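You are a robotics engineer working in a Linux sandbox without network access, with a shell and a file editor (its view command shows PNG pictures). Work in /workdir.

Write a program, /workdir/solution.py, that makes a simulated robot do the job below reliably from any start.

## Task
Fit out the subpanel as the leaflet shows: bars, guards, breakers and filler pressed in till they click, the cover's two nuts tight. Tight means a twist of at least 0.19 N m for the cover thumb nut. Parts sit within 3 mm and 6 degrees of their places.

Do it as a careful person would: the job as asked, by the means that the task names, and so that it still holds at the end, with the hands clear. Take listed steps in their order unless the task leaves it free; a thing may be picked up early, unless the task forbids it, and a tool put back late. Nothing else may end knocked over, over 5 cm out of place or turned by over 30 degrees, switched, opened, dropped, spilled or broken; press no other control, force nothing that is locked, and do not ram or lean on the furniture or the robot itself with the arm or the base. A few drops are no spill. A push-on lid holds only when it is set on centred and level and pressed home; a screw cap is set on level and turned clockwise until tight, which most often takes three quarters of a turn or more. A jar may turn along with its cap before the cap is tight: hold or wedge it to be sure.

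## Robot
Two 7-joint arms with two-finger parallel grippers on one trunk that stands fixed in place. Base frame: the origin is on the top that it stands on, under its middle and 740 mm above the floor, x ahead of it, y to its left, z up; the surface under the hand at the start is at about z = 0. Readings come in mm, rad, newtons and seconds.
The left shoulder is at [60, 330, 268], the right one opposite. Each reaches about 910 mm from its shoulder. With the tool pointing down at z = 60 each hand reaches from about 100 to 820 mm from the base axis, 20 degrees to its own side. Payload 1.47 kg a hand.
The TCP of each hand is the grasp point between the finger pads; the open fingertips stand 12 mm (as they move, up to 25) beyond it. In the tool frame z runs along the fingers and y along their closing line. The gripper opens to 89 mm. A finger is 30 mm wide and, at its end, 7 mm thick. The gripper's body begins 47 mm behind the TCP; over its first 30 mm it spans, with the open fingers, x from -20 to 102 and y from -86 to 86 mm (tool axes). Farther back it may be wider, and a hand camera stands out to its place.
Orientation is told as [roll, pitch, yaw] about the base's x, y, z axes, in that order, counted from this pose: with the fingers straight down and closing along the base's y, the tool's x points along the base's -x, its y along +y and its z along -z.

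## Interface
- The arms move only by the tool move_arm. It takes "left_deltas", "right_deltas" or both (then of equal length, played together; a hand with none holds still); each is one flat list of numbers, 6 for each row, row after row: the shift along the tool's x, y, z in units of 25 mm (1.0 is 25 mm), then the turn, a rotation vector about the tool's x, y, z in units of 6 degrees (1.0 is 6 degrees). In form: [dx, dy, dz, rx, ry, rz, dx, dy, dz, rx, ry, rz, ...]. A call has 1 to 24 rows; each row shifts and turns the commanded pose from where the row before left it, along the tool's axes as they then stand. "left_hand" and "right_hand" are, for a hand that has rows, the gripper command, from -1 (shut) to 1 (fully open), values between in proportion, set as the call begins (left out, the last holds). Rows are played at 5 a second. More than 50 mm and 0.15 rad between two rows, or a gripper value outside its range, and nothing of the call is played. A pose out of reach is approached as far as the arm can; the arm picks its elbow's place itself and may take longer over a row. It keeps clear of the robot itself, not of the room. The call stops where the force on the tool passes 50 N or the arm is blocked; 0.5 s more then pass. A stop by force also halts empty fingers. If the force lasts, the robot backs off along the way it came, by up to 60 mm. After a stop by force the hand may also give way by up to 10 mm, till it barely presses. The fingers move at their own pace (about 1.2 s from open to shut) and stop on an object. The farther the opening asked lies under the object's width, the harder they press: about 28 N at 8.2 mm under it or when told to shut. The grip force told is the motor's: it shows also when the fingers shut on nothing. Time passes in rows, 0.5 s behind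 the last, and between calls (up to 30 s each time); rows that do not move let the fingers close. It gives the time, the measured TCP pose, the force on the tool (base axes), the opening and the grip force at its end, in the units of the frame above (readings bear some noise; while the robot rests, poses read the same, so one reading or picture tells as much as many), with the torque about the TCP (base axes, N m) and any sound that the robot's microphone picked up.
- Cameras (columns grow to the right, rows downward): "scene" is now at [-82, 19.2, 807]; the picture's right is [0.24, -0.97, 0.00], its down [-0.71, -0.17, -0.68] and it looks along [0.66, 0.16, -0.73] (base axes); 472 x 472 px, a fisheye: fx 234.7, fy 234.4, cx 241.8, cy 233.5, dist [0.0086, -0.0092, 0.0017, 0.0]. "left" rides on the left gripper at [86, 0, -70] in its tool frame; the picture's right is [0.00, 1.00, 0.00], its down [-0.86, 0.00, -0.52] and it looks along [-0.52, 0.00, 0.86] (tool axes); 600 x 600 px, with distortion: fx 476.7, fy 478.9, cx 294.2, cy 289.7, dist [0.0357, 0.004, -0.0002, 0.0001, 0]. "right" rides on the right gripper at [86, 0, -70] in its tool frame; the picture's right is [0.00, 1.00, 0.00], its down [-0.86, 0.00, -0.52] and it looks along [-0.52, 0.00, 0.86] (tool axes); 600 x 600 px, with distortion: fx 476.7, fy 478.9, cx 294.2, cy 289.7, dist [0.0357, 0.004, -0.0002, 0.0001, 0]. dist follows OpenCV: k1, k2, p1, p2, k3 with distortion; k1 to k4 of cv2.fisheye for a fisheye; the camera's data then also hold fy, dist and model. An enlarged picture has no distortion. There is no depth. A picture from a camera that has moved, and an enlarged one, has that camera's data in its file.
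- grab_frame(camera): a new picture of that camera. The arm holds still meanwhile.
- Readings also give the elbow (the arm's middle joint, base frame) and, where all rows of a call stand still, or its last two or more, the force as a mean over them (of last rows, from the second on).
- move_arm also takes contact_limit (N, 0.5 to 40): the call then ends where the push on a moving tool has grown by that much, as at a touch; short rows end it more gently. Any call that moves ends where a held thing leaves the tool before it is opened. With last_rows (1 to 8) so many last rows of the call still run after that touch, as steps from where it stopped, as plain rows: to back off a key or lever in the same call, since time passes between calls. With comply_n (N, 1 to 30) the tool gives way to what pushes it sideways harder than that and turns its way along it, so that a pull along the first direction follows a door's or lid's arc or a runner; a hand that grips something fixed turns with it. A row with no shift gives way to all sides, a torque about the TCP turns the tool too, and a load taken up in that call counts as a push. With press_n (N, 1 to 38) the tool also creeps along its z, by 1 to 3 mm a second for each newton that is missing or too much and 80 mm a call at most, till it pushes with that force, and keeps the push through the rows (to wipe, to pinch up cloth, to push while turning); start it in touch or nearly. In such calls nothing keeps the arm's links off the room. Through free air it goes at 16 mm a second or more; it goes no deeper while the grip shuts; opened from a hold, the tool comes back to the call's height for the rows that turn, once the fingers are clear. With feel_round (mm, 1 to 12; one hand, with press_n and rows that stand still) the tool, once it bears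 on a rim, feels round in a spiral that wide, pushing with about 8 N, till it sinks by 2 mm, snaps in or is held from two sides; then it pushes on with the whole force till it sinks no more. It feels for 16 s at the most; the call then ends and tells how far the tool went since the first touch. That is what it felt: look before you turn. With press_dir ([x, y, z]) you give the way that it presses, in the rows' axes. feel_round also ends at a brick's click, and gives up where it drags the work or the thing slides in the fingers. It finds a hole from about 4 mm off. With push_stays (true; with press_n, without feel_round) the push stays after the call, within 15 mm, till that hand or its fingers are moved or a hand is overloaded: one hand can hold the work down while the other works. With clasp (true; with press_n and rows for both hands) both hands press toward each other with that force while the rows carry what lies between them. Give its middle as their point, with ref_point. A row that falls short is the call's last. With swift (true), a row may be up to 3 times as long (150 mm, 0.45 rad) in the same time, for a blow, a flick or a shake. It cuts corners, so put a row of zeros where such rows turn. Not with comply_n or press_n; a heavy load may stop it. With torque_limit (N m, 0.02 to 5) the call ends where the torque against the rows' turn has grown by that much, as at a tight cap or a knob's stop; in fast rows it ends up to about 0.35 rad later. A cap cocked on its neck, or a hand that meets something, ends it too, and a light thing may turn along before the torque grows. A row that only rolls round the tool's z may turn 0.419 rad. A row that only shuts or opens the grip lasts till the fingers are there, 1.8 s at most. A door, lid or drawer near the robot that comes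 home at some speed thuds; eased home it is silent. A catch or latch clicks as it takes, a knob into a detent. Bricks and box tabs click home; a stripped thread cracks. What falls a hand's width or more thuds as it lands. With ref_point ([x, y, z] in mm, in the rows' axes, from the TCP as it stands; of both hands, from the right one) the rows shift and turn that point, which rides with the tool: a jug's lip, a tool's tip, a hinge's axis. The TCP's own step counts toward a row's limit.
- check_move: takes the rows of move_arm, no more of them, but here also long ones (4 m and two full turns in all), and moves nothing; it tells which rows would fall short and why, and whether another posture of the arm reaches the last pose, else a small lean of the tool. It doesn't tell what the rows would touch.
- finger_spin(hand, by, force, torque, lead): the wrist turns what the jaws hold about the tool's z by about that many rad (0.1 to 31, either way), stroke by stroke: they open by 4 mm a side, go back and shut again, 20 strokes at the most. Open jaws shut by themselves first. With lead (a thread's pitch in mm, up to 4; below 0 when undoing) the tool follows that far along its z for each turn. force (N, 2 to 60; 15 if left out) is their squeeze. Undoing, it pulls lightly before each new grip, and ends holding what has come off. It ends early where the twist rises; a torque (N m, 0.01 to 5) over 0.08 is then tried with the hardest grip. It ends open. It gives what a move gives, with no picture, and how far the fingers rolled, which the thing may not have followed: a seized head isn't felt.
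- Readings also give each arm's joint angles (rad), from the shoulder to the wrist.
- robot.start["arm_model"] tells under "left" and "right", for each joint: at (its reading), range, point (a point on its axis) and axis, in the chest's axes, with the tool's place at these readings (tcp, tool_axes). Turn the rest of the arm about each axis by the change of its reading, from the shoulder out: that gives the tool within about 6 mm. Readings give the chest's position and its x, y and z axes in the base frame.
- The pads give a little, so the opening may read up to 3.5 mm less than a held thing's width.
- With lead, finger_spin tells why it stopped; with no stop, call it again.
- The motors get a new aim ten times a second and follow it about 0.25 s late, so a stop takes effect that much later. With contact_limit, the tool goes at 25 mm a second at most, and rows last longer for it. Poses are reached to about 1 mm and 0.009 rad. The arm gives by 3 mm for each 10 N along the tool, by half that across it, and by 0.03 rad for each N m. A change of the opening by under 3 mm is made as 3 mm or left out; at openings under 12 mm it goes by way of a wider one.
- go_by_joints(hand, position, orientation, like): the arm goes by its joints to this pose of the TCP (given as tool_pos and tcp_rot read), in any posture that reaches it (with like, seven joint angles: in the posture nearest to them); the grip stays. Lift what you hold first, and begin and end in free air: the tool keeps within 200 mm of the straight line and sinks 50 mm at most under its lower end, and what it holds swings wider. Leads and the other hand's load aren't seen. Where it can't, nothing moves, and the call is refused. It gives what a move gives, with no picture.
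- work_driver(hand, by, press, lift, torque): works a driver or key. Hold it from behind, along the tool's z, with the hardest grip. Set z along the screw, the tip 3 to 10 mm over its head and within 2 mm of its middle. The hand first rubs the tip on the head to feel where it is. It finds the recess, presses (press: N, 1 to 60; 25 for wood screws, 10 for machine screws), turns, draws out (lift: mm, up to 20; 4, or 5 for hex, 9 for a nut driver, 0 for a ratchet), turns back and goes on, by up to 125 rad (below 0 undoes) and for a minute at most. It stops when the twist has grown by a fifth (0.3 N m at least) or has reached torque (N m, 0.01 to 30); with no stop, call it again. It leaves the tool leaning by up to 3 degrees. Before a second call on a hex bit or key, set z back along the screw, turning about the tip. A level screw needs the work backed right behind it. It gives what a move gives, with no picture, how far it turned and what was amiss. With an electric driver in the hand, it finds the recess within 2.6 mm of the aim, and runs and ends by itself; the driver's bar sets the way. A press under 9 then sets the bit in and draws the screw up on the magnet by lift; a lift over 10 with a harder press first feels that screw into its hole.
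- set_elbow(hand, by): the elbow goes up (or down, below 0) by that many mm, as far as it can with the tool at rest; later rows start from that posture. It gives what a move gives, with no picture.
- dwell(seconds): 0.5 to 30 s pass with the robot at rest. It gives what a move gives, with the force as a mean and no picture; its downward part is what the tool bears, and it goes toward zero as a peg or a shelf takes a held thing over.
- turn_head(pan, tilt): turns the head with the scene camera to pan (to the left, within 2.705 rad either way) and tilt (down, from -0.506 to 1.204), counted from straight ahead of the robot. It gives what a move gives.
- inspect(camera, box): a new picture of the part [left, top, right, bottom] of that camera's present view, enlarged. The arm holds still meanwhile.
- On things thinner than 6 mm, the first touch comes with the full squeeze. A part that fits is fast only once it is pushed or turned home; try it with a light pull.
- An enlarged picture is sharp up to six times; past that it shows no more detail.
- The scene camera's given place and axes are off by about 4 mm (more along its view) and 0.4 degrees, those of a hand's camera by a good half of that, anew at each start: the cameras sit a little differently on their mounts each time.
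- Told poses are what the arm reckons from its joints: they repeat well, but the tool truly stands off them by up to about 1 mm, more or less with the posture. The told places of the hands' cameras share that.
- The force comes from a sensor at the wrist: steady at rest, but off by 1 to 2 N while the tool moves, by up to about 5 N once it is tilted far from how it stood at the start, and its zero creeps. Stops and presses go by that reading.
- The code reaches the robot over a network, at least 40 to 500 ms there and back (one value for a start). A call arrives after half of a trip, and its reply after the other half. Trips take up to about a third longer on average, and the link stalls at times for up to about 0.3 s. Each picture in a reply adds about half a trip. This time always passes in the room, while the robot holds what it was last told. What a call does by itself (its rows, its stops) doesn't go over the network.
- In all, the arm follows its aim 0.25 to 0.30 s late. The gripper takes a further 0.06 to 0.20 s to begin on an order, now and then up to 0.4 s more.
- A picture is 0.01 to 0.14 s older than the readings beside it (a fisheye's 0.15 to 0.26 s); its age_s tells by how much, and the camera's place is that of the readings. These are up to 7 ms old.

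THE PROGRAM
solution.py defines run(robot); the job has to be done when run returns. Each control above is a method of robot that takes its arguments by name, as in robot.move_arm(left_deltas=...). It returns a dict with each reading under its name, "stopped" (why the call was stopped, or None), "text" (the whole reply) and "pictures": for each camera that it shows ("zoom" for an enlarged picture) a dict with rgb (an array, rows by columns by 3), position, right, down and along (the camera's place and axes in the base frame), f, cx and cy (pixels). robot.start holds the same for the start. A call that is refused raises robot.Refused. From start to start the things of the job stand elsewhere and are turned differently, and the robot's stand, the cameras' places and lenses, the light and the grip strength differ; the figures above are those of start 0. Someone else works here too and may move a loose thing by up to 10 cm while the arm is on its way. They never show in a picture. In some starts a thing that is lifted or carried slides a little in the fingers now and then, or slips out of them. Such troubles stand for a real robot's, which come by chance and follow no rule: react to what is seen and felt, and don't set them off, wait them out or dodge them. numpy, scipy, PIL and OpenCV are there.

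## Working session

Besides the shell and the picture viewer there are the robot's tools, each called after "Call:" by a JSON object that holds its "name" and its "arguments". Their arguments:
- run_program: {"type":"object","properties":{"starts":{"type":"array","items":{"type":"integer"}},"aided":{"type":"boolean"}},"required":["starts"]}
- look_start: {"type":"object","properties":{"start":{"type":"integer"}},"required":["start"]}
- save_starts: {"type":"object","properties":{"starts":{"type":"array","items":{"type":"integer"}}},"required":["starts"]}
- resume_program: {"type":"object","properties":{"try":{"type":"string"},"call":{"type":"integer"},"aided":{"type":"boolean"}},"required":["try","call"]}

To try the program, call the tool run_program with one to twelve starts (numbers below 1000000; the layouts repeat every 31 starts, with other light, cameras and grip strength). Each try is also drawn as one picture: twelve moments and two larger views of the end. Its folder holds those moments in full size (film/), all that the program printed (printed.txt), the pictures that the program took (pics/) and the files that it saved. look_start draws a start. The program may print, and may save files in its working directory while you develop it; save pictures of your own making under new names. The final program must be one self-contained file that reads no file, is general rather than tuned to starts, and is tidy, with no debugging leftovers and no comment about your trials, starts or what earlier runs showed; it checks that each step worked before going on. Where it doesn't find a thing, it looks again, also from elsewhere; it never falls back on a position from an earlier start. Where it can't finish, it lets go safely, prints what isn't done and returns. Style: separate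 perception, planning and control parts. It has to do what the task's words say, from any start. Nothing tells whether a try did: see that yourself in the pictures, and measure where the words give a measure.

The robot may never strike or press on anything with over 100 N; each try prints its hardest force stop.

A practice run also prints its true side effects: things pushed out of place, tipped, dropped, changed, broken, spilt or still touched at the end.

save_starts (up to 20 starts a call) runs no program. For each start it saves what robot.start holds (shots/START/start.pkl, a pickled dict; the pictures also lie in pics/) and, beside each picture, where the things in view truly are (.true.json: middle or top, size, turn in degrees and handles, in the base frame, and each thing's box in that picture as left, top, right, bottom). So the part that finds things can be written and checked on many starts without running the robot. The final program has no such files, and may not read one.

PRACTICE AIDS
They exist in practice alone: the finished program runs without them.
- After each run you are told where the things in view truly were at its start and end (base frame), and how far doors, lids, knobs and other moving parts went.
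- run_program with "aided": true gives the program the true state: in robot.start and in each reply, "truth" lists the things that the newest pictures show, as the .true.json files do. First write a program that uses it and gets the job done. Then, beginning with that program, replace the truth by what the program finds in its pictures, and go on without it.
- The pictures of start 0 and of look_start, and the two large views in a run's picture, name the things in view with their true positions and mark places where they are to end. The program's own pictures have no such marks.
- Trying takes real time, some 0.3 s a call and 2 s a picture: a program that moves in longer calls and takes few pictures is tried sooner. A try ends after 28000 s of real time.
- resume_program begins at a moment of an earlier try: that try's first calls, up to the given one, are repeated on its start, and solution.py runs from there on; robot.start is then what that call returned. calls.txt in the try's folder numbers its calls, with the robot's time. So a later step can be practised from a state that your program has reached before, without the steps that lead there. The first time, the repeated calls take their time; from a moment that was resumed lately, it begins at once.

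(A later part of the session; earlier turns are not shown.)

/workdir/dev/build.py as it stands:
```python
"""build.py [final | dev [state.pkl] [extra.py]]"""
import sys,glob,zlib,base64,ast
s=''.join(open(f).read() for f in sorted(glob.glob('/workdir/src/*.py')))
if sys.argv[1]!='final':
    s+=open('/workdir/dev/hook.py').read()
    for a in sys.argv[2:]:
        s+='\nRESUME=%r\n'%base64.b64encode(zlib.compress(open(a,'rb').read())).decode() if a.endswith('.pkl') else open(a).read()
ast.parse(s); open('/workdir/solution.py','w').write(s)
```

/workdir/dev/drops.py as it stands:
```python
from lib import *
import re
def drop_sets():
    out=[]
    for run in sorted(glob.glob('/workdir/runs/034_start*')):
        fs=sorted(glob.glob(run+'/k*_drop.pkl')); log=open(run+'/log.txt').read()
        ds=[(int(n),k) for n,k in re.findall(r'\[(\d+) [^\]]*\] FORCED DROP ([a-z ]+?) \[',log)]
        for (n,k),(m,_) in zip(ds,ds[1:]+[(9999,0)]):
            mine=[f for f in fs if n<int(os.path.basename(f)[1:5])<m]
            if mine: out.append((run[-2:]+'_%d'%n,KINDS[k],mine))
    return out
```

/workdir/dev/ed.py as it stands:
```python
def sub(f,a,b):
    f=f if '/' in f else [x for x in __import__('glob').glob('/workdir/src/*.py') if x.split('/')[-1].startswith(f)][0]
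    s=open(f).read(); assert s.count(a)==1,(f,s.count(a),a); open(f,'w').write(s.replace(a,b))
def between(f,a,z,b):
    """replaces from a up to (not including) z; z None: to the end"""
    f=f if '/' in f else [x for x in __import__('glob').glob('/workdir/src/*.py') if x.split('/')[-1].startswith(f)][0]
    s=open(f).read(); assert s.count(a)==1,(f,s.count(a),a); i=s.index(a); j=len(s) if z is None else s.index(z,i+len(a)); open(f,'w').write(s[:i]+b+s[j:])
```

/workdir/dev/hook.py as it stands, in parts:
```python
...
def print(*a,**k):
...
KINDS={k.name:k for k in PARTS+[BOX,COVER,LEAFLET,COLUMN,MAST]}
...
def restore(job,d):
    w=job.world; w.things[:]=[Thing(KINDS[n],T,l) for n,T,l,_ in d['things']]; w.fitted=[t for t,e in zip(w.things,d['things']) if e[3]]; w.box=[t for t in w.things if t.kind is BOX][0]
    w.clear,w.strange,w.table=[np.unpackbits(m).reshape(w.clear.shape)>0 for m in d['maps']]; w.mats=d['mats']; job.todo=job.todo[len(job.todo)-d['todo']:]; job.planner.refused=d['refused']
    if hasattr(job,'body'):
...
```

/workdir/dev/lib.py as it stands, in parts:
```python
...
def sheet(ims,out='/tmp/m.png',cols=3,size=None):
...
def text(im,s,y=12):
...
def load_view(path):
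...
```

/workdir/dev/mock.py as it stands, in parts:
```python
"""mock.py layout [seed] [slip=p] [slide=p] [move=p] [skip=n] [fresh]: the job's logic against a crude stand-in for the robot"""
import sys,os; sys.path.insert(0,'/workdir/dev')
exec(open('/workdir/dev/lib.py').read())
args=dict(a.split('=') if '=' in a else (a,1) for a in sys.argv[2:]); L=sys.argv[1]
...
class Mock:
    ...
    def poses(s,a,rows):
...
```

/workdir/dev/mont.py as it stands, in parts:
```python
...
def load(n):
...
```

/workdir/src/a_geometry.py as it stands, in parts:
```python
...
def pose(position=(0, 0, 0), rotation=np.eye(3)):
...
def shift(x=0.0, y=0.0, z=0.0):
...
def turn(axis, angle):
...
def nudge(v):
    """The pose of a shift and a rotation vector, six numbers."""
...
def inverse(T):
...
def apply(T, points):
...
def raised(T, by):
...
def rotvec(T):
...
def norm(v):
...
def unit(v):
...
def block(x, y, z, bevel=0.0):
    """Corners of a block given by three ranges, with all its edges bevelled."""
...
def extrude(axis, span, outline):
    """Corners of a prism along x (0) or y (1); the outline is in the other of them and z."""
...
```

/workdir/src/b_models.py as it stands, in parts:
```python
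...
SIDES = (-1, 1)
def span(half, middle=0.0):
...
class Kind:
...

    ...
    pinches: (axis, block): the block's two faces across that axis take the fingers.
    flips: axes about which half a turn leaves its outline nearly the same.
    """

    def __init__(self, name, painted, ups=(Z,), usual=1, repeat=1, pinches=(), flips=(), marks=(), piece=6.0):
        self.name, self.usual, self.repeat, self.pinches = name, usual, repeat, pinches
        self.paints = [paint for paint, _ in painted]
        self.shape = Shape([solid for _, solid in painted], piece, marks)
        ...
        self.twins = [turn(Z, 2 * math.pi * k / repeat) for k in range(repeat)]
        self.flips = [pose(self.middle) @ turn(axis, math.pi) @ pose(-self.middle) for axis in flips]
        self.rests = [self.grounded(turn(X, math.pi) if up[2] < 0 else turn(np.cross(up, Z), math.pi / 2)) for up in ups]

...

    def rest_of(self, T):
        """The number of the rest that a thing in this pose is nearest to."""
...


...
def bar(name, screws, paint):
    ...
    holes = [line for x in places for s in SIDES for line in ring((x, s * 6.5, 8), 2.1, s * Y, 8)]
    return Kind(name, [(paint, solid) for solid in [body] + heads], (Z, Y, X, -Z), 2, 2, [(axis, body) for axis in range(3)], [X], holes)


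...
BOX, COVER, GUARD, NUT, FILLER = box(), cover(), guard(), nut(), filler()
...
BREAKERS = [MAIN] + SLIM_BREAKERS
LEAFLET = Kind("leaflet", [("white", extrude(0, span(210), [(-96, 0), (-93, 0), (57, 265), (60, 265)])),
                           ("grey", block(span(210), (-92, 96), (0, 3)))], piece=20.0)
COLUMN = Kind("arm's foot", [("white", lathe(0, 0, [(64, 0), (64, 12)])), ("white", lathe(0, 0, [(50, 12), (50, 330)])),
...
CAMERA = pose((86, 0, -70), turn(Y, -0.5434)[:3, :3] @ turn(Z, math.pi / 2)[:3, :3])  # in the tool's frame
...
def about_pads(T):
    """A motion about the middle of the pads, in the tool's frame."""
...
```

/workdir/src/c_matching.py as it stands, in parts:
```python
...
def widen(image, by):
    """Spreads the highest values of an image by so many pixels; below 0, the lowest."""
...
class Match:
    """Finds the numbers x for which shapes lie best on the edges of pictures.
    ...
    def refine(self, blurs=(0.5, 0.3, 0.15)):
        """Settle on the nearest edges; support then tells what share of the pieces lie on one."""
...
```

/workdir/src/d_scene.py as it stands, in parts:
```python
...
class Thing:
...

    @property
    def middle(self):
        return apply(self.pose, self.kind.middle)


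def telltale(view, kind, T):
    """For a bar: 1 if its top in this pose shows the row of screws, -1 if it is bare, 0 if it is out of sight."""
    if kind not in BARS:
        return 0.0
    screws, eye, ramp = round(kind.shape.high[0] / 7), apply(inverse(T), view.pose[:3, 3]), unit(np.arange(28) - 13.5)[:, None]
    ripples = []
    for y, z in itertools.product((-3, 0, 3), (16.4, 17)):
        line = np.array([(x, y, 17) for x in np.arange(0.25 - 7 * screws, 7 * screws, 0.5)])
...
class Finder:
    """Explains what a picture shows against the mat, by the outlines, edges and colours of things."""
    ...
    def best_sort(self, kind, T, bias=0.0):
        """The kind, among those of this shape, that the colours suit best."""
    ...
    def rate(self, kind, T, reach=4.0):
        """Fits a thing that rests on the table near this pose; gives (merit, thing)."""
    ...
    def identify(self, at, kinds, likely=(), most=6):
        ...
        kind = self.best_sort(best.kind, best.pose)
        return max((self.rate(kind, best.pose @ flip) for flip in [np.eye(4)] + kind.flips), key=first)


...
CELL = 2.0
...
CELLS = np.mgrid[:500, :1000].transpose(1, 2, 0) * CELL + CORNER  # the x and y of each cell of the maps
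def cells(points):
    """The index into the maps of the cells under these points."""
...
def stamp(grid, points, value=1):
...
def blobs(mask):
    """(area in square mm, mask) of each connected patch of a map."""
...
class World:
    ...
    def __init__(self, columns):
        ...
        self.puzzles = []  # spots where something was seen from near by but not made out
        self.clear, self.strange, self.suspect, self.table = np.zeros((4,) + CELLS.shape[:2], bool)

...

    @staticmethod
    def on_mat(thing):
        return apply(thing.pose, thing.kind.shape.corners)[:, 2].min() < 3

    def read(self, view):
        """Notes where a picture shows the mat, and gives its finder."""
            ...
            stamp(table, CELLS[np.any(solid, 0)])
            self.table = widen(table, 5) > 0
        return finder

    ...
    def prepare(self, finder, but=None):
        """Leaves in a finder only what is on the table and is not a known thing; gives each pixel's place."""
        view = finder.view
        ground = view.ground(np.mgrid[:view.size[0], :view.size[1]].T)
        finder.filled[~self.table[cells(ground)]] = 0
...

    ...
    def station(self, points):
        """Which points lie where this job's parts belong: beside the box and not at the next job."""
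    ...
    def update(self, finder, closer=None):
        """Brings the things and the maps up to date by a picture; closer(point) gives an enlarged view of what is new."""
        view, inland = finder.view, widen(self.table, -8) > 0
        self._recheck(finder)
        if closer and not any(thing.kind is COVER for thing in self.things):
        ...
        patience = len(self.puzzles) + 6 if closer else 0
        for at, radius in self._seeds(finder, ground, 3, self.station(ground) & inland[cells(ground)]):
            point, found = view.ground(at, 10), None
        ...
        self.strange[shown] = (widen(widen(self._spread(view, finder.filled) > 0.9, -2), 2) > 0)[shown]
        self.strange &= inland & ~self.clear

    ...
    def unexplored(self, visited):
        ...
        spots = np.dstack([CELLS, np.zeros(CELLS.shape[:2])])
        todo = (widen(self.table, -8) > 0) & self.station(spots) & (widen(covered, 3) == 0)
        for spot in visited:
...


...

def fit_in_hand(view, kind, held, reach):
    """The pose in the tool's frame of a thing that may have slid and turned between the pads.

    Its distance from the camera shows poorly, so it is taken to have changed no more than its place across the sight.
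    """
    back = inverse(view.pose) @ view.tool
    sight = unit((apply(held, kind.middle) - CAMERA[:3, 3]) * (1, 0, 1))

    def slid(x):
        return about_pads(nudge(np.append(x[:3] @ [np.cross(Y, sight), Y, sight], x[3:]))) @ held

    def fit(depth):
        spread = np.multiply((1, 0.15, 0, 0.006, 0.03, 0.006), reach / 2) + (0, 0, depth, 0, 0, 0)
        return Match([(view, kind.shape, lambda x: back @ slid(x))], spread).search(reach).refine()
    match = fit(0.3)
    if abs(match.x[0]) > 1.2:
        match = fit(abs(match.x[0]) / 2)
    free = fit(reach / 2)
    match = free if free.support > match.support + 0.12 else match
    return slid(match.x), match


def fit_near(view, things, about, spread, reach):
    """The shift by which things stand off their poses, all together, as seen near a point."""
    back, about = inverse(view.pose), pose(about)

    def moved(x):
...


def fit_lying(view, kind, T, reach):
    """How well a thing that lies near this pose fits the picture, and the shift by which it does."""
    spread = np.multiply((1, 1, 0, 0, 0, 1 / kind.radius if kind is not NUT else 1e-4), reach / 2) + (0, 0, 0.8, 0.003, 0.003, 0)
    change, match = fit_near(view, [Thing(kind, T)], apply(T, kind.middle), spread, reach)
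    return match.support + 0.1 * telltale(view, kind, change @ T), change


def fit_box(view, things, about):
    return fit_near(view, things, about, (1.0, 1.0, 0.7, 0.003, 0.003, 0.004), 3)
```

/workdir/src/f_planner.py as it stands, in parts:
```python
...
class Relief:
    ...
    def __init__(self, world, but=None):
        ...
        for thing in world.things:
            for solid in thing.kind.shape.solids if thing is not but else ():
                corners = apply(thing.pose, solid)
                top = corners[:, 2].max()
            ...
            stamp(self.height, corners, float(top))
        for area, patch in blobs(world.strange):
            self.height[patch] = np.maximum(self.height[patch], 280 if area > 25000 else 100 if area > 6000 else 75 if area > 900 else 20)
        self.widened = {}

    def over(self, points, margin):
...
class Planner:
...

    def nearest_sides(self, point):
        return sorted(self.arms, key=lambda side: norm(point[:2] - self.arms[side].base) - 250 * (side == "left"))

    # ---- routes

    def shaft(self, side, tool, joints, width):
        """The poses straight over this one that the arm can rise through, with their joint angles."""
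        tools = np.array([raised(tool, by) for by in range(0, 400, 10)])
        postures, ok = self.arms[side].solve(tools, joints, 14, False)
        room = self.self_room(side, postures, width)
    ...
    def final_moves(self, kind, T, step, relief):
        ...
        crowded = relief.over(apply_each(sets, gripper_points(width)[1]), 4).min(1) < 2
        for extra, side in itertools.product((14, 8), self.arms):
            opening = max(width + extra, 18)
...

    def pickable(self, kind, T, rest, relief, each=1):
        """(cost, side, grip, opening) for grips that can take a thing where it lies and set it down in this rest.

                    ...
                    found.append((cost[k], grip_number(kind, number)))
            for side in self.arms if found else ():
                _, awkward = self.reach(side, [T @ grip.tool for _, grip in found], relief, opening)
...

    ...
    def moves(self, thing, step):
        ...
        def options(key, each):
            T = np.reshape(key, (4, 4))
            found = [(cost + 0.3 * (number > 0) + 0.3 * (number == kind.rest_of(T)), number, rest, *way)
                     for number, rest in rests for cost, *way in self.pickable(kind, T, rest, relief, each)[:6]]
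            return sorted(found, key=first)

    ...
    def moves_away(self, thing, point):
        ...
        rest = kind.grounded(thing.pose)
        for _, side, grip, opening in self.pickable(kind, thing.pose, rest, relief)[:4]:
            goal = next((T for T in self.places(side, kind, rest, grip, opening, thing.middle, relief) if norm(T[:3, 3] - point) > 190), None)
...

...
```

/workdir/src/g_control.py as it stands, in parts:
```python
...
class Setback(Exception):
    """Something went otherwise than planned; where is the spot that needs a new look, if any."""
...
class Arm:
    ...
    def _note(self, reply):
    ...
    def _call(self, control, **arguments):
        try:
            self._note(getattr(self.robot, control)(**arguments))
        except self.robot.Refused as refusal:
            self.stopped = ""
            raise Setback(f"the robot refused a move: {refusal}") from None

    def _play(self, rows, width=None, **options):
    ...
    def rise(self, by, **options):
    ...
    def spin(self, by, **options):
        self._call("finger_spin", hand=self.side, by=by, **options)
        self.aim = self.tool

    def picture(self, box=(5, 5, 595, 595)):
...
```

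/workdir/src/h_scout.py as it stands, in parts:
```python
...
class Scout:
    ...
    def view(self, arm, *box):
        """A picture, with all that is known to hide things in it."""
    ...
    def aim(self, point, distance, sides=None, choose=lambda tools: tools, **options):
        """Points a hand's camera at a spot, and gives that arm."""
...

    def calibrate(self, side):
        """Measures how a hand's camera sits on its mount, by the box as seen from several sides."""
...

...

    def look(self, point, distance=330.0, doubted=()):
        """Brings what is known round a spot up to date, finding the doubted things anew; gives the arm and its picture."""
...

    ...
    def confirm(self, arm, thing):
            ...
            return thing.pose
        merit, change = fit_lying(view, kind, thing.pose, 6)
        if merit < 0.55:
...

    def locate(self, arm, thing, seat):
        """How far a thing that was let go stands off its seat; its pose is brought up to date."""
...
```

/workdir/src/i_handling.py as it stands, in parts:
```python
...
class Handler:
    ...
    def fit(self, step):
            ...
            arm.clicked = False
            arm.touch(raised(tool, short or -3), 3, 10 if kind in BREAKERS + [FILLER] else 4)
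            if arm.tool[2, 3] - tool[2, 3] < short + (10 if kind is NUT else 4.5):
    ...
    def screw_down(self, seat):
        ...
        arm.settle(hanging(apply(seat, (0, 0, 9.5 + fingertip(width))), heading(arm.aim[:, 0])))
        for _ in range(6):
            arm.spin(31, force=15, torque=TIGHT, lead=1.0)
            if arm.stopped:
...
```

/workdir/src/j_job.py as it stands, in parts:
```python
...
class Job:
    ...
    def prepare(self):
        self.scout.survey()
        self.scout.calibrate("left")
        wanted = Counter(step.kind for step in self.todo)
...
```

View /tmp/m.png

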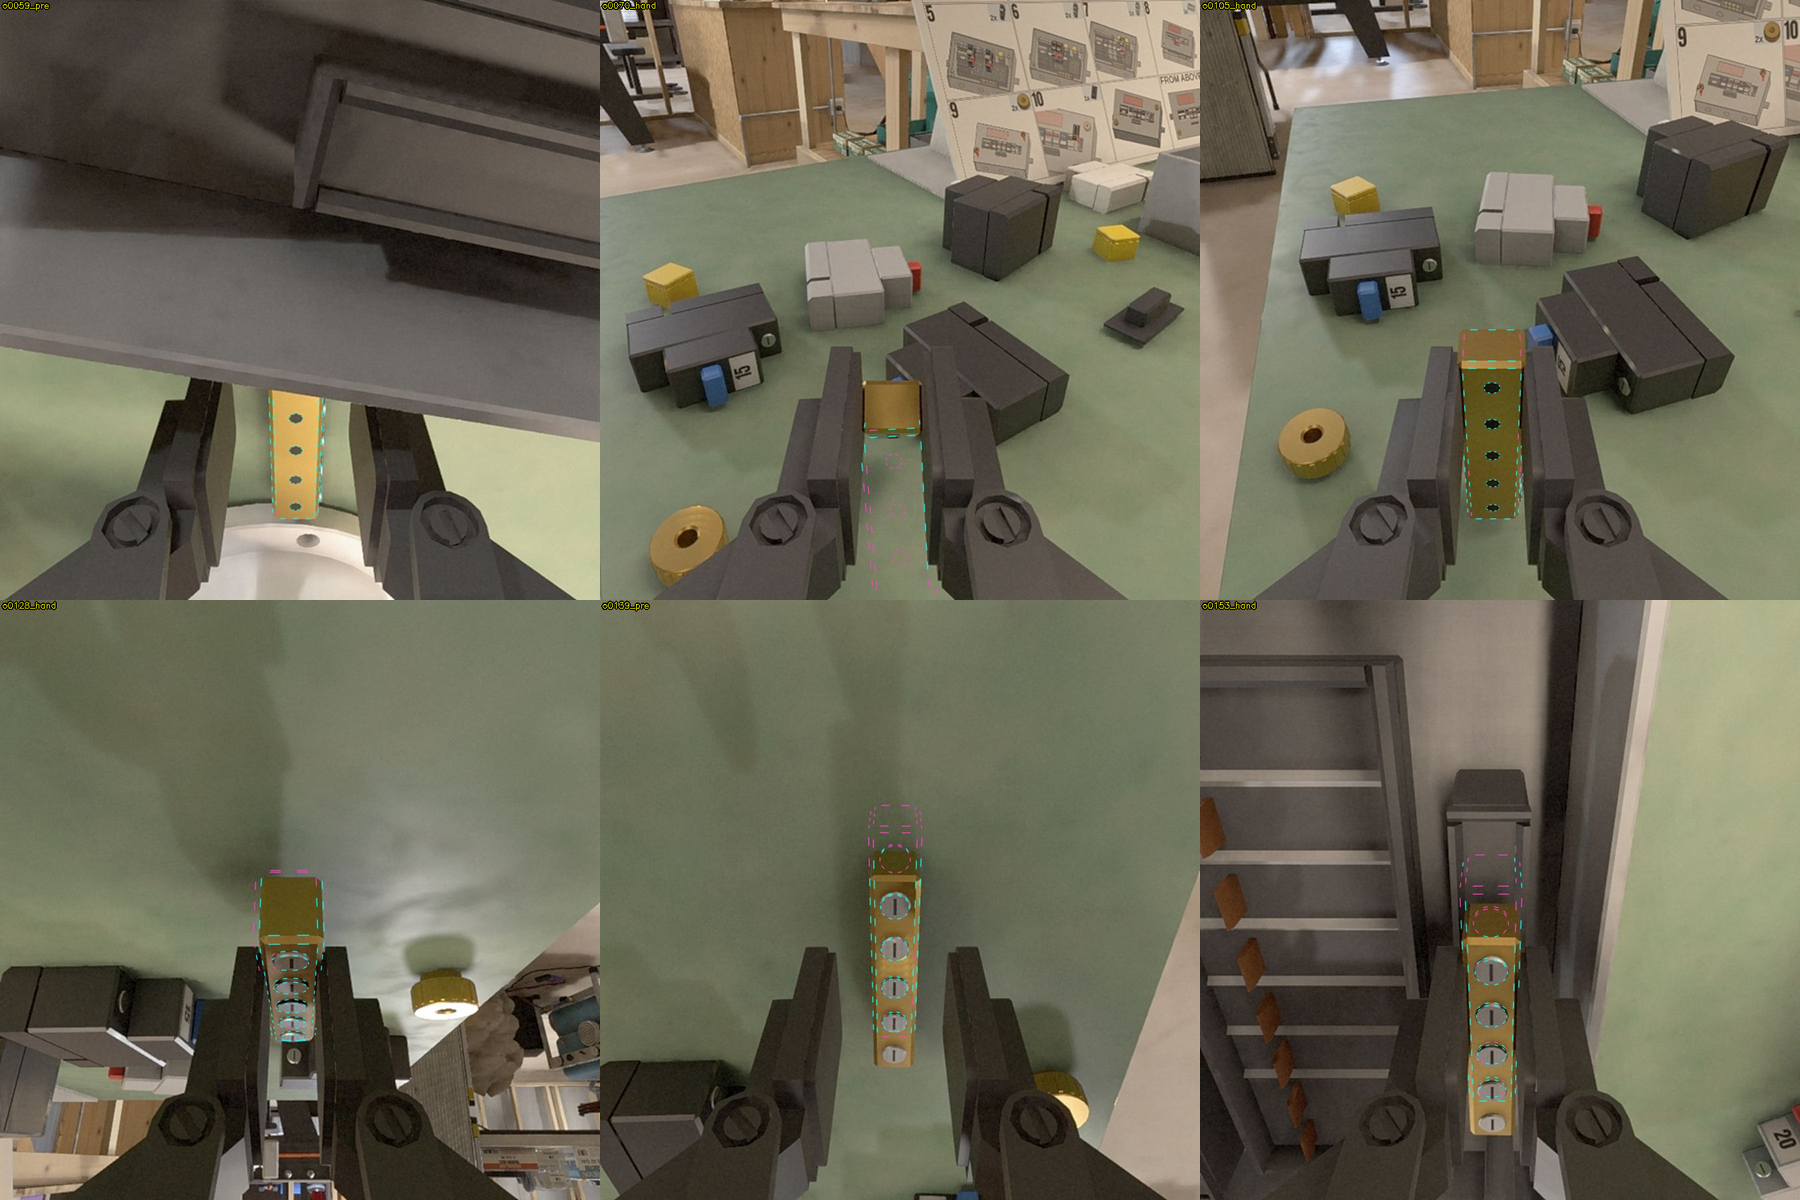

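```bash
cd /workdir; cp -r src src_bak6; cat > /tmp/e1.py <<'E'
import sys; sys.path.insert(0,'/workdir/dev')
from ed import *
# ---- models: aliases, bulk
sub('b_','''    flips: axes about which half a turn leaves its outline nearly the same.
    """

    def __init__(self, name, painted, ups=(Z,), usual=1, repeat=1, pinches=(), flips=(), marks=(), piece=6.0):''','''    flips: axes about which half a turn leaves its outline nearly the same.
    pitch: a shift along its x that leaves most of its edges where they were.
    bulk: the solids that the arms keep clear of, if these are more than it has.
    """

    def __init__(self, name, painted, ups=(Z,), usual=1, repeat=1, pinches=(), flips=(), marks=(), piece=6.0, pitch=0, bulk=None):''')
sub('b_','''        self.flips = [pose(self.middle) @ turn(axis, math.pi) @ pose(-self.middle) for axis in flips]
''','''        self.slides = [shift(s * pitch) for s in SIDES if pitch]
        self.aliases = self.slides + [pose(self.middle) @ turn(axis, math.pi) @ pose(-self.middle) for axis in flips]
        self.bulk = bulk or self.shape.solids
''')
sub('b_','''    def rest_of(self, T):''','''    def gap(self, A, B):
        """How far a thing's corners move, at most, between two poses."""
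        return min(norm(apply(A @ twin - B, self.shape.corners)).max() for twin in self.twins)

    def rest_of(self, T):''')
sub('b_','''for axis in range(3)], [X], holes)''','''for axis in range(3)], [X], holes, pitch=14)''')
sub('b_','''("grey", block(span(210), (-92, 96), (0, 3)))], piece=20.0)''','''("grey", block(span(210), (-92, 96), (0, 3)))], piece=20.0,
               bulk=[extrude(0, span(225), [(-108, 0), (-108, 8), (45, 277), (75, 277), (108, 0)])])''')
# ---- scene
sub('d_','''        return max((self.rate(kind, best.pose @ flip) for flip in [np.eye(4)] + kind.flips), key=first)''',
'''        return max((self.rate(kind, best.pose @ alias) for alias in [np.eye(4)] + kind.aliases), key=first)''')
between('d_','def fit_in_hand(','def fit_near(','''def fit_in_hand(view, kind, held, reach):
    """The pose in the tool's frame of a thing that may have slid and turned between the pads.

    Its distance from the camera shows poorly, so it is taken to have changed no more than its place across the sight.
    """
    back = inverse(view.pose) @ view.tool
    sight = unit((apply(held, kind.middle) - CAMERA[:3, 3]) * (1, 0, 1))

    def fit(start, reach, depth):
        def slid(x):
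            return about_pads(nudge(np.append(x[:3] @ [np.cross(Y, sight), Y, sight], x[3:]))) @ start
        spread = np.multiply((1, 0.15, 0, 0.006, 0.03, 0.006), reach / 2) + (0, 0, depth, 0, 0, 0)
        match = Match([(view, kind.shape, lambda x: back @ slid(x))], spread).search(reach).refine()
        return slid(match.x), match

    T, match = fit(held, reach, 0.3)
    if abs(match.x[0]) > 1.2:
        T, match = fit(held, reach, abs(match.x[0]) / 2)
    for start, freedom, margin in [(held, reach, 0.12)] + [(T @ slide, 4, 0.05) for slide in kind.slides]:
        other = fit(start, freedom, freedom / 2)
        if other[1].support > match.support + margin:
            T, match = other
    return T, match


''')
between('d_','def fit_lying(','def fit_box(','''def fit_lying(view, kind, T, reach):
    """How well a thing that lies near this pose fits the picture, and the pose in which it does."""
    spread = np.multiply((1, 1, 0, 0, 0, 1 / kind.radius if kind is not NUT else 1e-4), reach / 2) + (0, 0, 0.8, 0.003, 0.003, 0)
    change, match = fit_near(view, [Thing(kind, T)], apply(T, kind.middle), spread, reach)
    return match.support + 0.1 * telltale(view, kind, change @ T), change @ T


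''')
sub('d_','''    @property
    def middle(self):
        return apply(self.pose, self.kind.middle)
''','''    @property
    def middle(self):
        return apply(self.pose, self.kind.middle)

    @property
    def corners(self):
        return apply(self.pose, self.kind.shape.corners)

    @property
    def on_mat(self):
        return self.corners[:, 2].min() < 3 and self.pose[2, :3] @ self.pose[2, :3].round() > 0.97
''')
E
python3 /tmp/e1.py; grep -n "on_mat\|shape.corners)" src/*.py | cut -c1-200
```

```text
src/b_models.py:49:        return shift(-middle[0], -middle[1], -apply(T, self.shape.corners)[:, 2].min()) @ T
src/b_models.py:53:        return min(norm(apply(A @ twin - B, self.shape.corners)).max() for twin in self.twins)
src/d_scene.py:45:        return apply(self.pose, self.kind.shape.corners)
src/d_scene.py:48:    def on_mat(self):
src/d_scene.py:245:    def on_mat(thing):
src/d_scene.py:246:        return apply(thing.pose, thing.kind.shape.corners)[:, 2].min() < 3
src/d_scene.py:316:        for thing in [thing for thing in self.things if thing.loose and self.on_mat(thing)]:
src/d_scene.py:369:            stamp(covered, apply(thing.pose, thing.kind.shape.corners))
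src/f_planner.py:359:        footprint = norm(apply(rest, kind.shape.corners)[:, :2]).max()
src/h_scout.py:143:        for thing in [t for t in world.things if t.loose and t.kind in PARTS and norm(t.middle - point) < 70 and world.on_mat(t)]:
src/h_scout.py:168:            if not self.world.on_mat(thing):
src/h_scout.py:171:        seen, moved = change @ thing.pose, norm(apply(change @ thing.pose - thing.pose, kind.shape.corners)).max()
src/h_scout.py:184:        return norm(apply(change @ seat - seat, kind.shape.corners)).max()
src/i_handling.py:24:        height = apply(thing.pose, self.kind.shape.corners)[:, 2].max() + 10 - tips[:, 2].min()
src/i_handling.py:61:                slide, load.pose = norm(apply(held - load.pose, self.kind.shape.corners)).max(), held
src/i_handling.py:83:        goal = self.thing.pose if self.world.on_mat(self.thing) else None
src/j_job.py:78:            return thing.troubles // 2, self.world.on_mat(thing), step.kind.rest_of(thing.pose) > 0, norm(thing.middle - self.world.box.middle)
```

```bash
cd /workdir; export OMP_NUM_THREADS=1 OPENBLAS_NUM_THREADS=1; python3 - <<'E'
import sys; sys.path.insert(0,'dev')
from drops import *
ims=[]
for tag,kind,fs in drop_sets():
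    v,d=load_view(fs[0])
    im=(255*(v.rgb/255.)**0.7).astype('uint8')
    ims.append(text(cv2.resize(im,(360,360),interpolation=cv2.INTER_AREA),tag+' '+kind.name+' %d'%len(fs)))
sheet(ims,'/tmp/m.png',5,360)
print(d.keys()); print(d['truth'][:2])
E
```

```text
dict_keys(['png', 'f', 'centre', 'told', 'pose', 'camera', 'things', 'width', 'truth', 'about'])
[{'name': 'subpanel cover', 'centre': [330.0, 361.0, 77.0], 'size': [274.0, 194.0, 22.0], 'yaw': -90.0, 'tilt': 0, 'foot_top_z': [66.0, 88.0]}, {'name': 'neutral bar', 'centre': [396.0, 420.0, 44.0], 'size': [100.0, 13.0, 16.0], 'yaw': 90.0, 'tilt': 0, 'foot_top_z': [36.0, 52.0]}]
```

View /tmp/m.png

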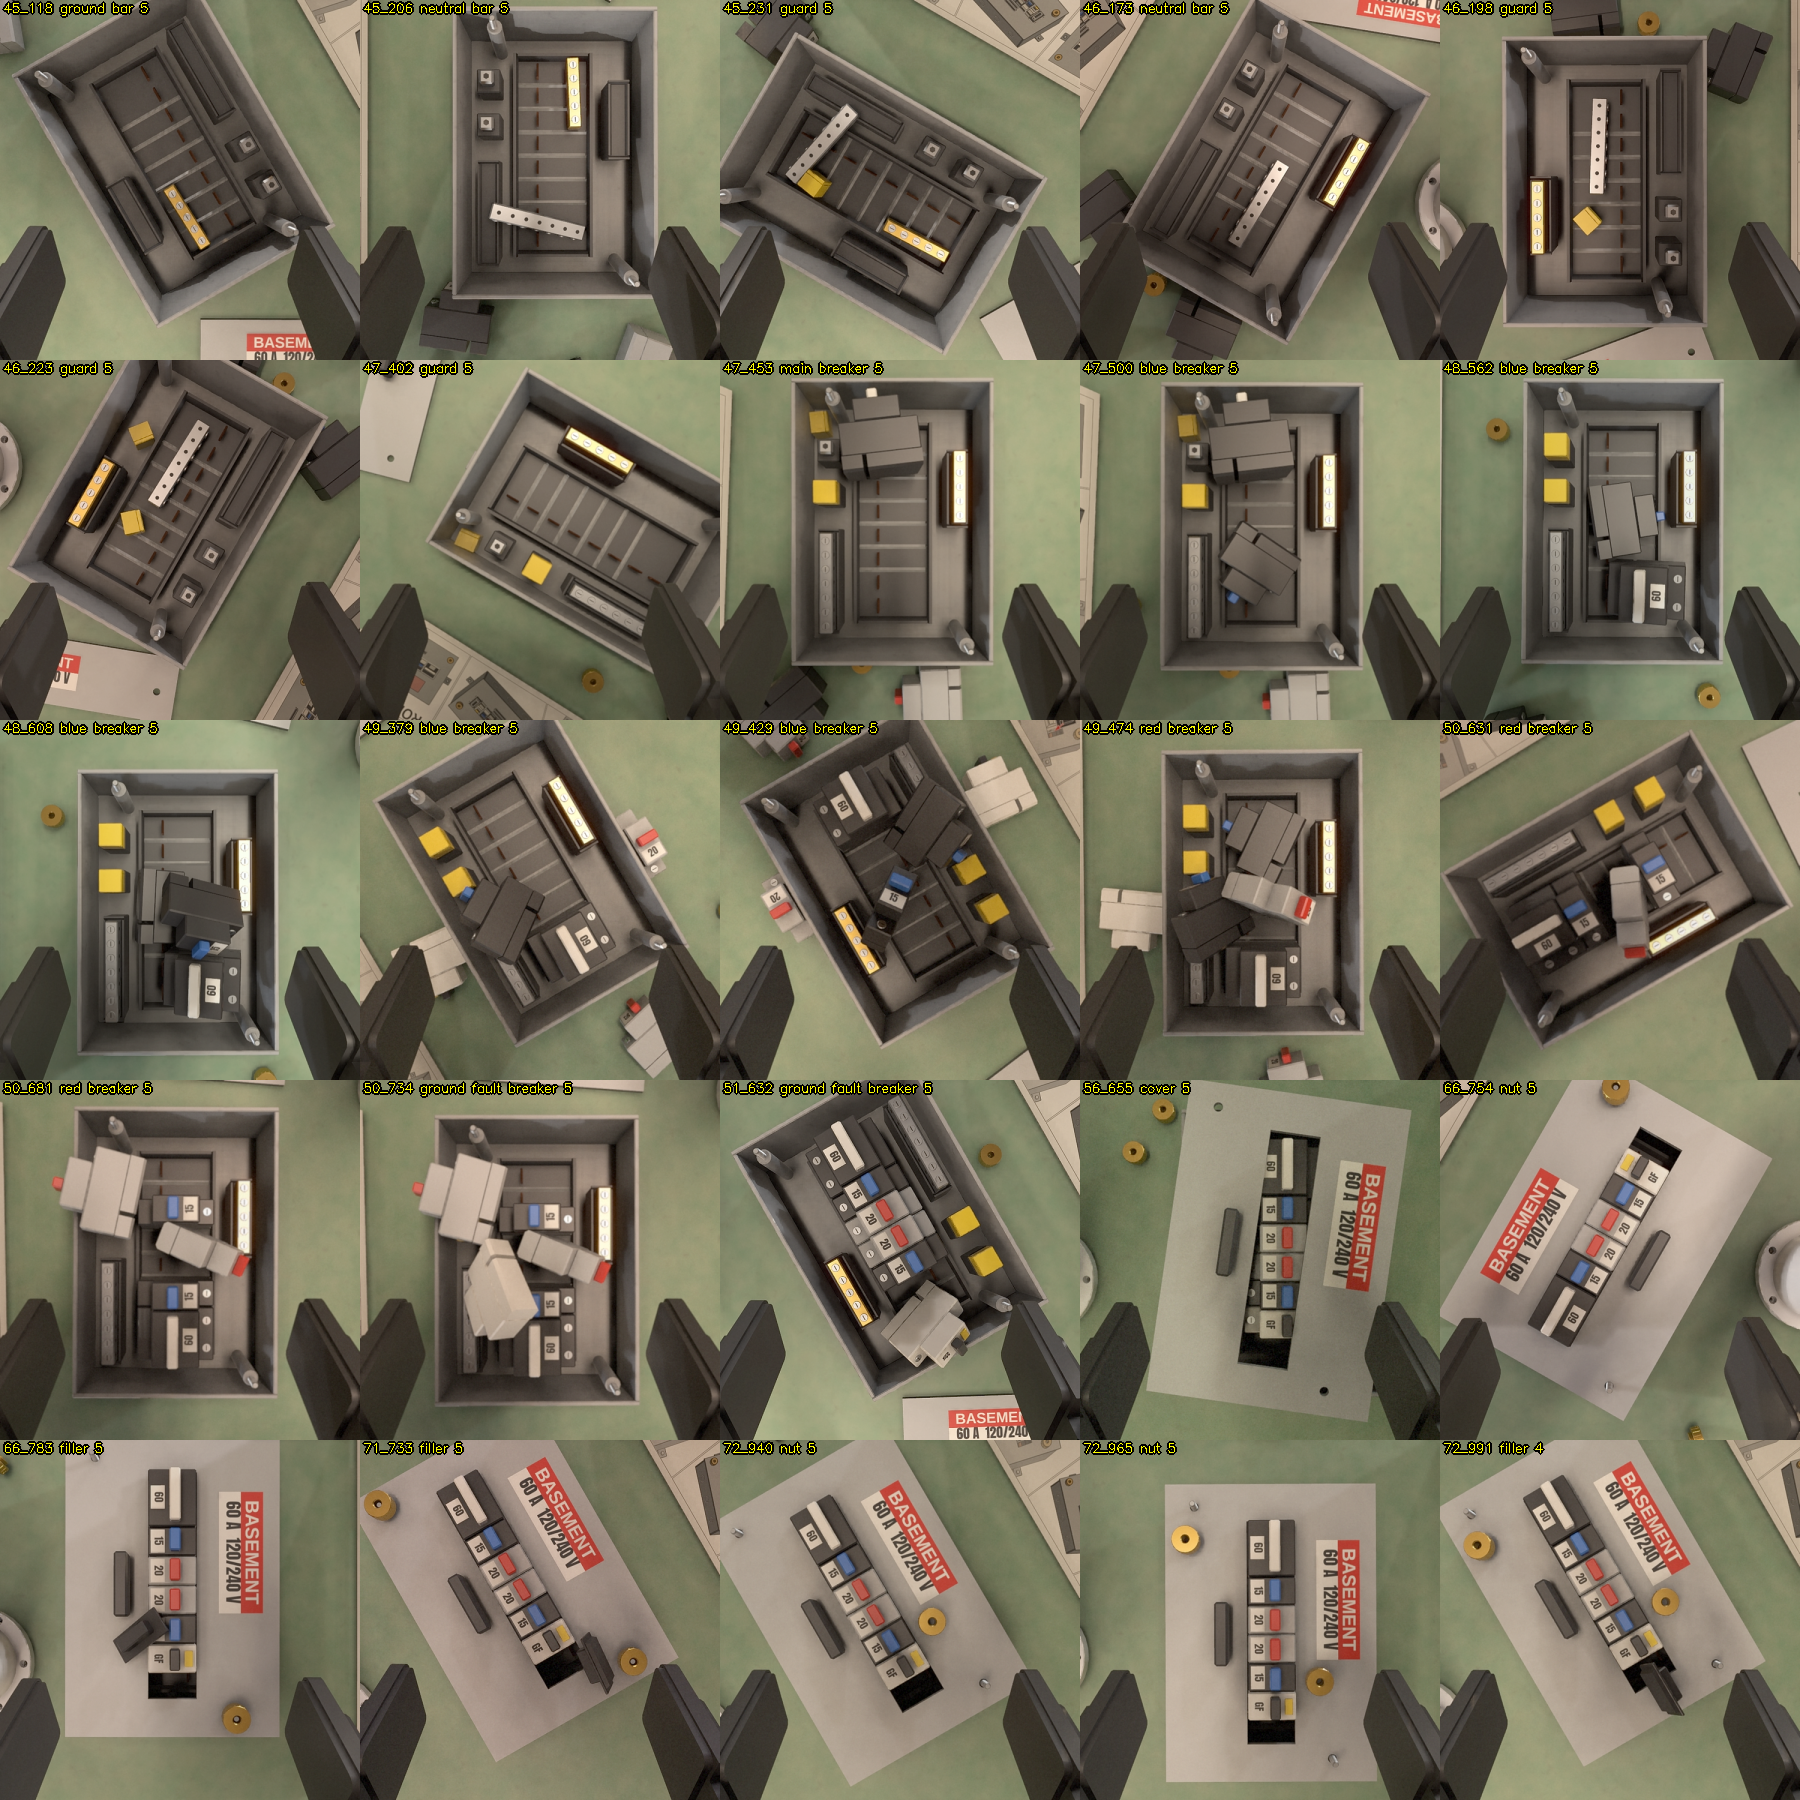

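```bash
cd /workdir; cat > /tmp/e2.py <<'E'
import sys; sys.path.insert(0,'/workdir/dev')
from ed import *
sub('d_','''    @staticmethod
    def on_mat(thing):
        return apply(thing.pose, thing.kind.shape.corners)[:, 2].min() < 3

''','')
sub('d_','''        return self.corners[:, 2].min() < 3 and self.pose[2, :3] @ self.pose[2, :3].round() > 0.97
''','''        """Whether it lies on the bare mat in one of its rests."""
        rest = self.kind.rests[self.kind.rest_of(self.pose)]
        return self.corners[:, 2].min() < 3 and abs(self.middle[2] - apply(rest, self.kind.middle)[2]) < 1.5
''')
sub('d_','if thing.loose and self.on_mat(thing)]','if thing.loose and thing.on_mat]')
sub('d_','stamp(covered, apply(thing.pose, thing.kind.shape.corners))','stamp(covered, thing.corners)')
sub('h_','world.on_mat(t)]','t.on_mat]')
sub('i_','height = apply(thing.pose, self.kind.shape.corners)[:, 2].max()','height = thing.corners[:, 2].max()')
sub('i_','self.world.on_mat(self.thing)','self.thing.on_mat')
sub('j_','self.world.on_mat(thing)','thing.on_mat')
sub('i_','norm(apply(held - load.pose, self.kind.shape.corners)).max(), held','self.kind.gap(held, load.pose), held')
# relief
between('f_','''            for solid in thing.kind.shape.solids if thing is not but else ():''','''                corners = apply''','''            for solid in thing.kind.bulk if thing is not but else ():
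''')
sub('f_','''        for area, patch in blobs(world.strange):
''','''        for area, patch in blobs(world.strange):
            if area > 25000:  # something large, which may reach on beyond the mat that was seen
                patch = patch | (cv2.distanceTransform(np.uint8(~patch), cv2.DIST_L2, 3) * CELL < 120) & ~world.inland & ~world.clear
''')
sub('d_','''        self.clear, self.strange, self.suspect, self.table = np.zeros((4,) + CELLS.shape[:2], bool)''','''        self.clear, self.strange, self.suspect, self.table, self.inland = np.zeros((5,) + CELLS.shape[:2], bool)''')
sub('d_','''            self.table = widen(table, 5) > 0
''','''            self.table, self.inland = widen(table, 5) > 0, widen(table, -3) > 0
''')
sub('d_','''        view, inland = finder.view, widen(self.table, -8) > 0
''','''        view = finder.view
''')
sub('d_','self.station(ground) & inland[cells(ground)]','self.station(ground) & self.inland[cells(ground)]')
sub('d_','self.strange &= inland & ~self.clear','self.strange &= self.inland & ~self.clear')
sub('d_','todo = (widen(self.table, -8) > 0) & self.station(spots)','todo = self.inland & self.station(spots)')
# right arm
sub('f_','''    def nearest_sides(self, point):
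        return sorted(self.arms, key=lambda side: norm(point[:2] - self.arms[side].base) - 250 * (side == "left"))
''','''    def nearest_sides(self, point):
        return sorted(self.arms, key=lambda side: norm(point[:2] - self.arms[side].base) - 250 * (side == "left"))

    def handy_sides(self):
        """The arms that can work in the box without stretching."""
        box = self.world.box.middle
        best, other = self.nearest_sides(box)
        return (best, other) if norm(box[:2] - self.arms[other].base) < 600 else (best,)
''')
sub('f_','for extra, side in itertools.product((14, 8), self.arms):','for extra, side in itertools.product((14, 8), self.handy_sides()):')
sub('f_','def pickable(self, kind, T, rest, relief, each=1):','def pickable(self, kind, T, rest, relief, sides, each=1):')
sub('f_','for side in self.arms if found else ():','for side in sides if found else ():')
sub('f_','''            T = np.reshape(key, (4, 4))
''','''            T, sides = np.reshape(key, (4, 4)), self.handy_sides() if each == 1 else self.arms
''')
sub('f_','self.pickable(kind, T, rest, relief, each)[:6]','self.pickable(kind, T, rest, relief, sides, each)[:6]')
sub('f_','self.pickable(kind, thing.pose, rest, relief)[:4]','self.pickable(kind, thing.pose, rest, relief, self.handy_sides())[:4]')
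# confirm
between('h_','''        merit, change = fit_lying(view, kind, thing.pose, 6)''','''    def locate(''','''        merit, seen = fit_lying(view, kind, thing.pose, 6)
        for reach, alias, margin in [(20, None, 0.05)] + [(3, alias, 0.015) for alias in kind.aliases] if thing.on_mat else ():
            other = fit_lying(view, kind, thing.pose if alias is None else seen @ alias, reach)
            if other[0] > merit + margin:
                merit, seen = other
        if merit < (0.42 if thing.on_mat else 0.3):
            raise Setback("the part has moved", thing.middle)
        moved, thing.pose = kind.gap(seen, thing.pose), raised(seen, thing.middle[2] - apply(seen, kind.middle)[2])
        if thing.on_mat:
            thing.kind = Finder(view, self.world.mats[arm.side]).best_sort(kind, seen, 6)
        return seen if moved < 12 and thing.kind is kind else None

''')
sub('h_','return norm(apply(change @ seat - seat, kind.shape.corners)).max()','return kind.gap(change @ seat, seat)')
# calibrate
between('h_','''    def calibrate(self, side):''','''    def look(''','''    def around(self, point, distance, tilts, side):
        """Pictures of a place from as many different sides as there are tilts."""
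        views = []

        def most_different(tools):
            return sorted(tools, key=lambda tool: -min((norm(rotvec(inverse(view.tool) @ tool)) for view in views), default=0))
        for tilt in tilts:
            with contextlib.suppress(Setback):
                views.append(self.view(self.aim(point, distance, [side], most_different, tilts=(tilt,))))
        if len(views) < 2:
            raise Setback("the place can't be seen from enough sides")
        return views

    def calibrate(self, side):
        """Measures how a hand's camera sits on its mount, by the box as seen from several sides."""
        arm, world = self.body.arms[side], self.world
        if arm.calibrated or side not in self.planner.handy_sides():
            return
        views = self.around(apply(world.box.pose, (0, 0, 30)), 340, (0.0, 0.5, 0.2, 0.55), side)
        change, mount, match = calibrate(views, [world.box] + world.fitted)
        if match.support < 0.2:
            raise Setback("the box doesn't look as expected")
        if not any(other.calibrated for other in self.body.arms.values()):
            world.box.pose = change @ world.box.pose
        arm.mount, arm.calibrated = mount, True

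''')
sub('j_','self.scout.calibrate("left")','self.scout.calibrate(self.planner.handy_sides()[0])')
# guards, nuts
sub('i_','10 if kind in BREAKERS + [FILLER] else 4','10 if kind in BREAKERS + [FILLER, GUARD] else 4')
sub('g_','''        self._call("finger_spin", hand=self.side, by=by, **options)
        self.aim = self.tool
''','''        """Turns what is between the fingers; tells how far."""
        reply = self._call("finger_spin", hand=self.side, by=by, **options)
        self.aim = self.tool
        return reply["fingers rolled"]
''')
sub('g_','''            self._note(getattr(self.robot, control)(**arguments))
        except self.robot.Refused as refusal:
            self.stopped = ""
            raise Setback(f"the robot refused a move: {refusal}") from None
''','''            reply = getattr(self.robot, control)(**arguments)
        except self.robot.Refused as refusal:
            self.stopped = ""
            raise Setback(f"the robot refused a move: {refusal}") from None
        self._note(reply)
        return reply
''')
between('i_','''        for _ in range(6):
            arm.spin(''',None,'''        rolled = 0.0
        for _ in range(6):
            rolled += arm.spin(31, force=15, torque=TIGHT, lead=1.0)
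            if arm.stopped:
                break
        tight = "torque asked for" in arm.stopped
        arm.rise(22, step=8)
        self.note(self.scout.locate(arm, self.thing, seat) < (5 if rolled > 25 else 2.5) and tight)
''')
sub('/workdir/dev/lib.py',"for m in d['maps']]; w.mats=d['mats']","for m in d['maps']]; w.mats=d['mats']; w.inland=widen(w.table,-8)>0")
sub('/workdir/dev/hook.py',"for m in d['maps']]; w.mats=d['mats'];","for m in d['maps']]; w.inland=widen(w.table,-8)>0; w.mats=d['mats'];")
E
python3 /tmp/e2.py; export OMP_NUM_THREADS=1 OPENBLAS_NUM_THREADS=1; python3 dev/build.py final; cp -r src /tmp/src_plan; (timeout 3000 python3 dev/t_plan.py $(seq 0 30) > /tmp/plan1.txt 2>&1 &); grep -h "located nut" runs/034*/log.txt; python3 - <<'E'
import sys; sys.path.insert(0,'dev')
from lib import *
for f,k in [('k0139_pre','pre'),('k0153_hand','hand'),('k0128_hand','hand'),('k0105_hand','hand')]:
    v,d=load_view(f'runs/034_start72/{f}.pkl'); kind=KINDS[d['kind']]
    if k=='pre':
        T=d['T']; print([ (round(r[0],2),apply(r[1],kind.middle)) for r in [fit_lying(v,kind,T,6),fit_lying(v,kind,T,20)]+[fit_lying(v,kind,fit_lying(v,kind,T,6)[1]@a,3) for a in kind.aliases]])
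    else:
        T,m=fit_in_hand(v,kind,d['held'],6); print(m.support,(inverse(d['held'])@T)[:3,3])
E
```

```text
[700 1208s 4330]  located nut 0.6
[726 1385s 4946]  located nut 2.8
[720 1380s 4929]  located nut 1.2
[643 1160s 4237]  located nut 1.1
[716 1412s 5063]  located nut 0.7
[(np.float64(0.67), array([244.04, 813.03,   8.91])), (np.float64(0.88), array([257.37, 812.93,   9.56])), (np.float64(0.88), array([257.31, 812.93,   9.65])), (np.float64(0.54), array([229.71, 813.22,   9.24])), (np.float64(0.58), array([245.17, 813.03,   9.05]))]
0.8205433345317492 [-12.7    0.13   1.48]
0.6543714449929161 [-2.93  0.25  2.43]
0.7579097909192233 [ 0.18 -0.13 -0.08]
```

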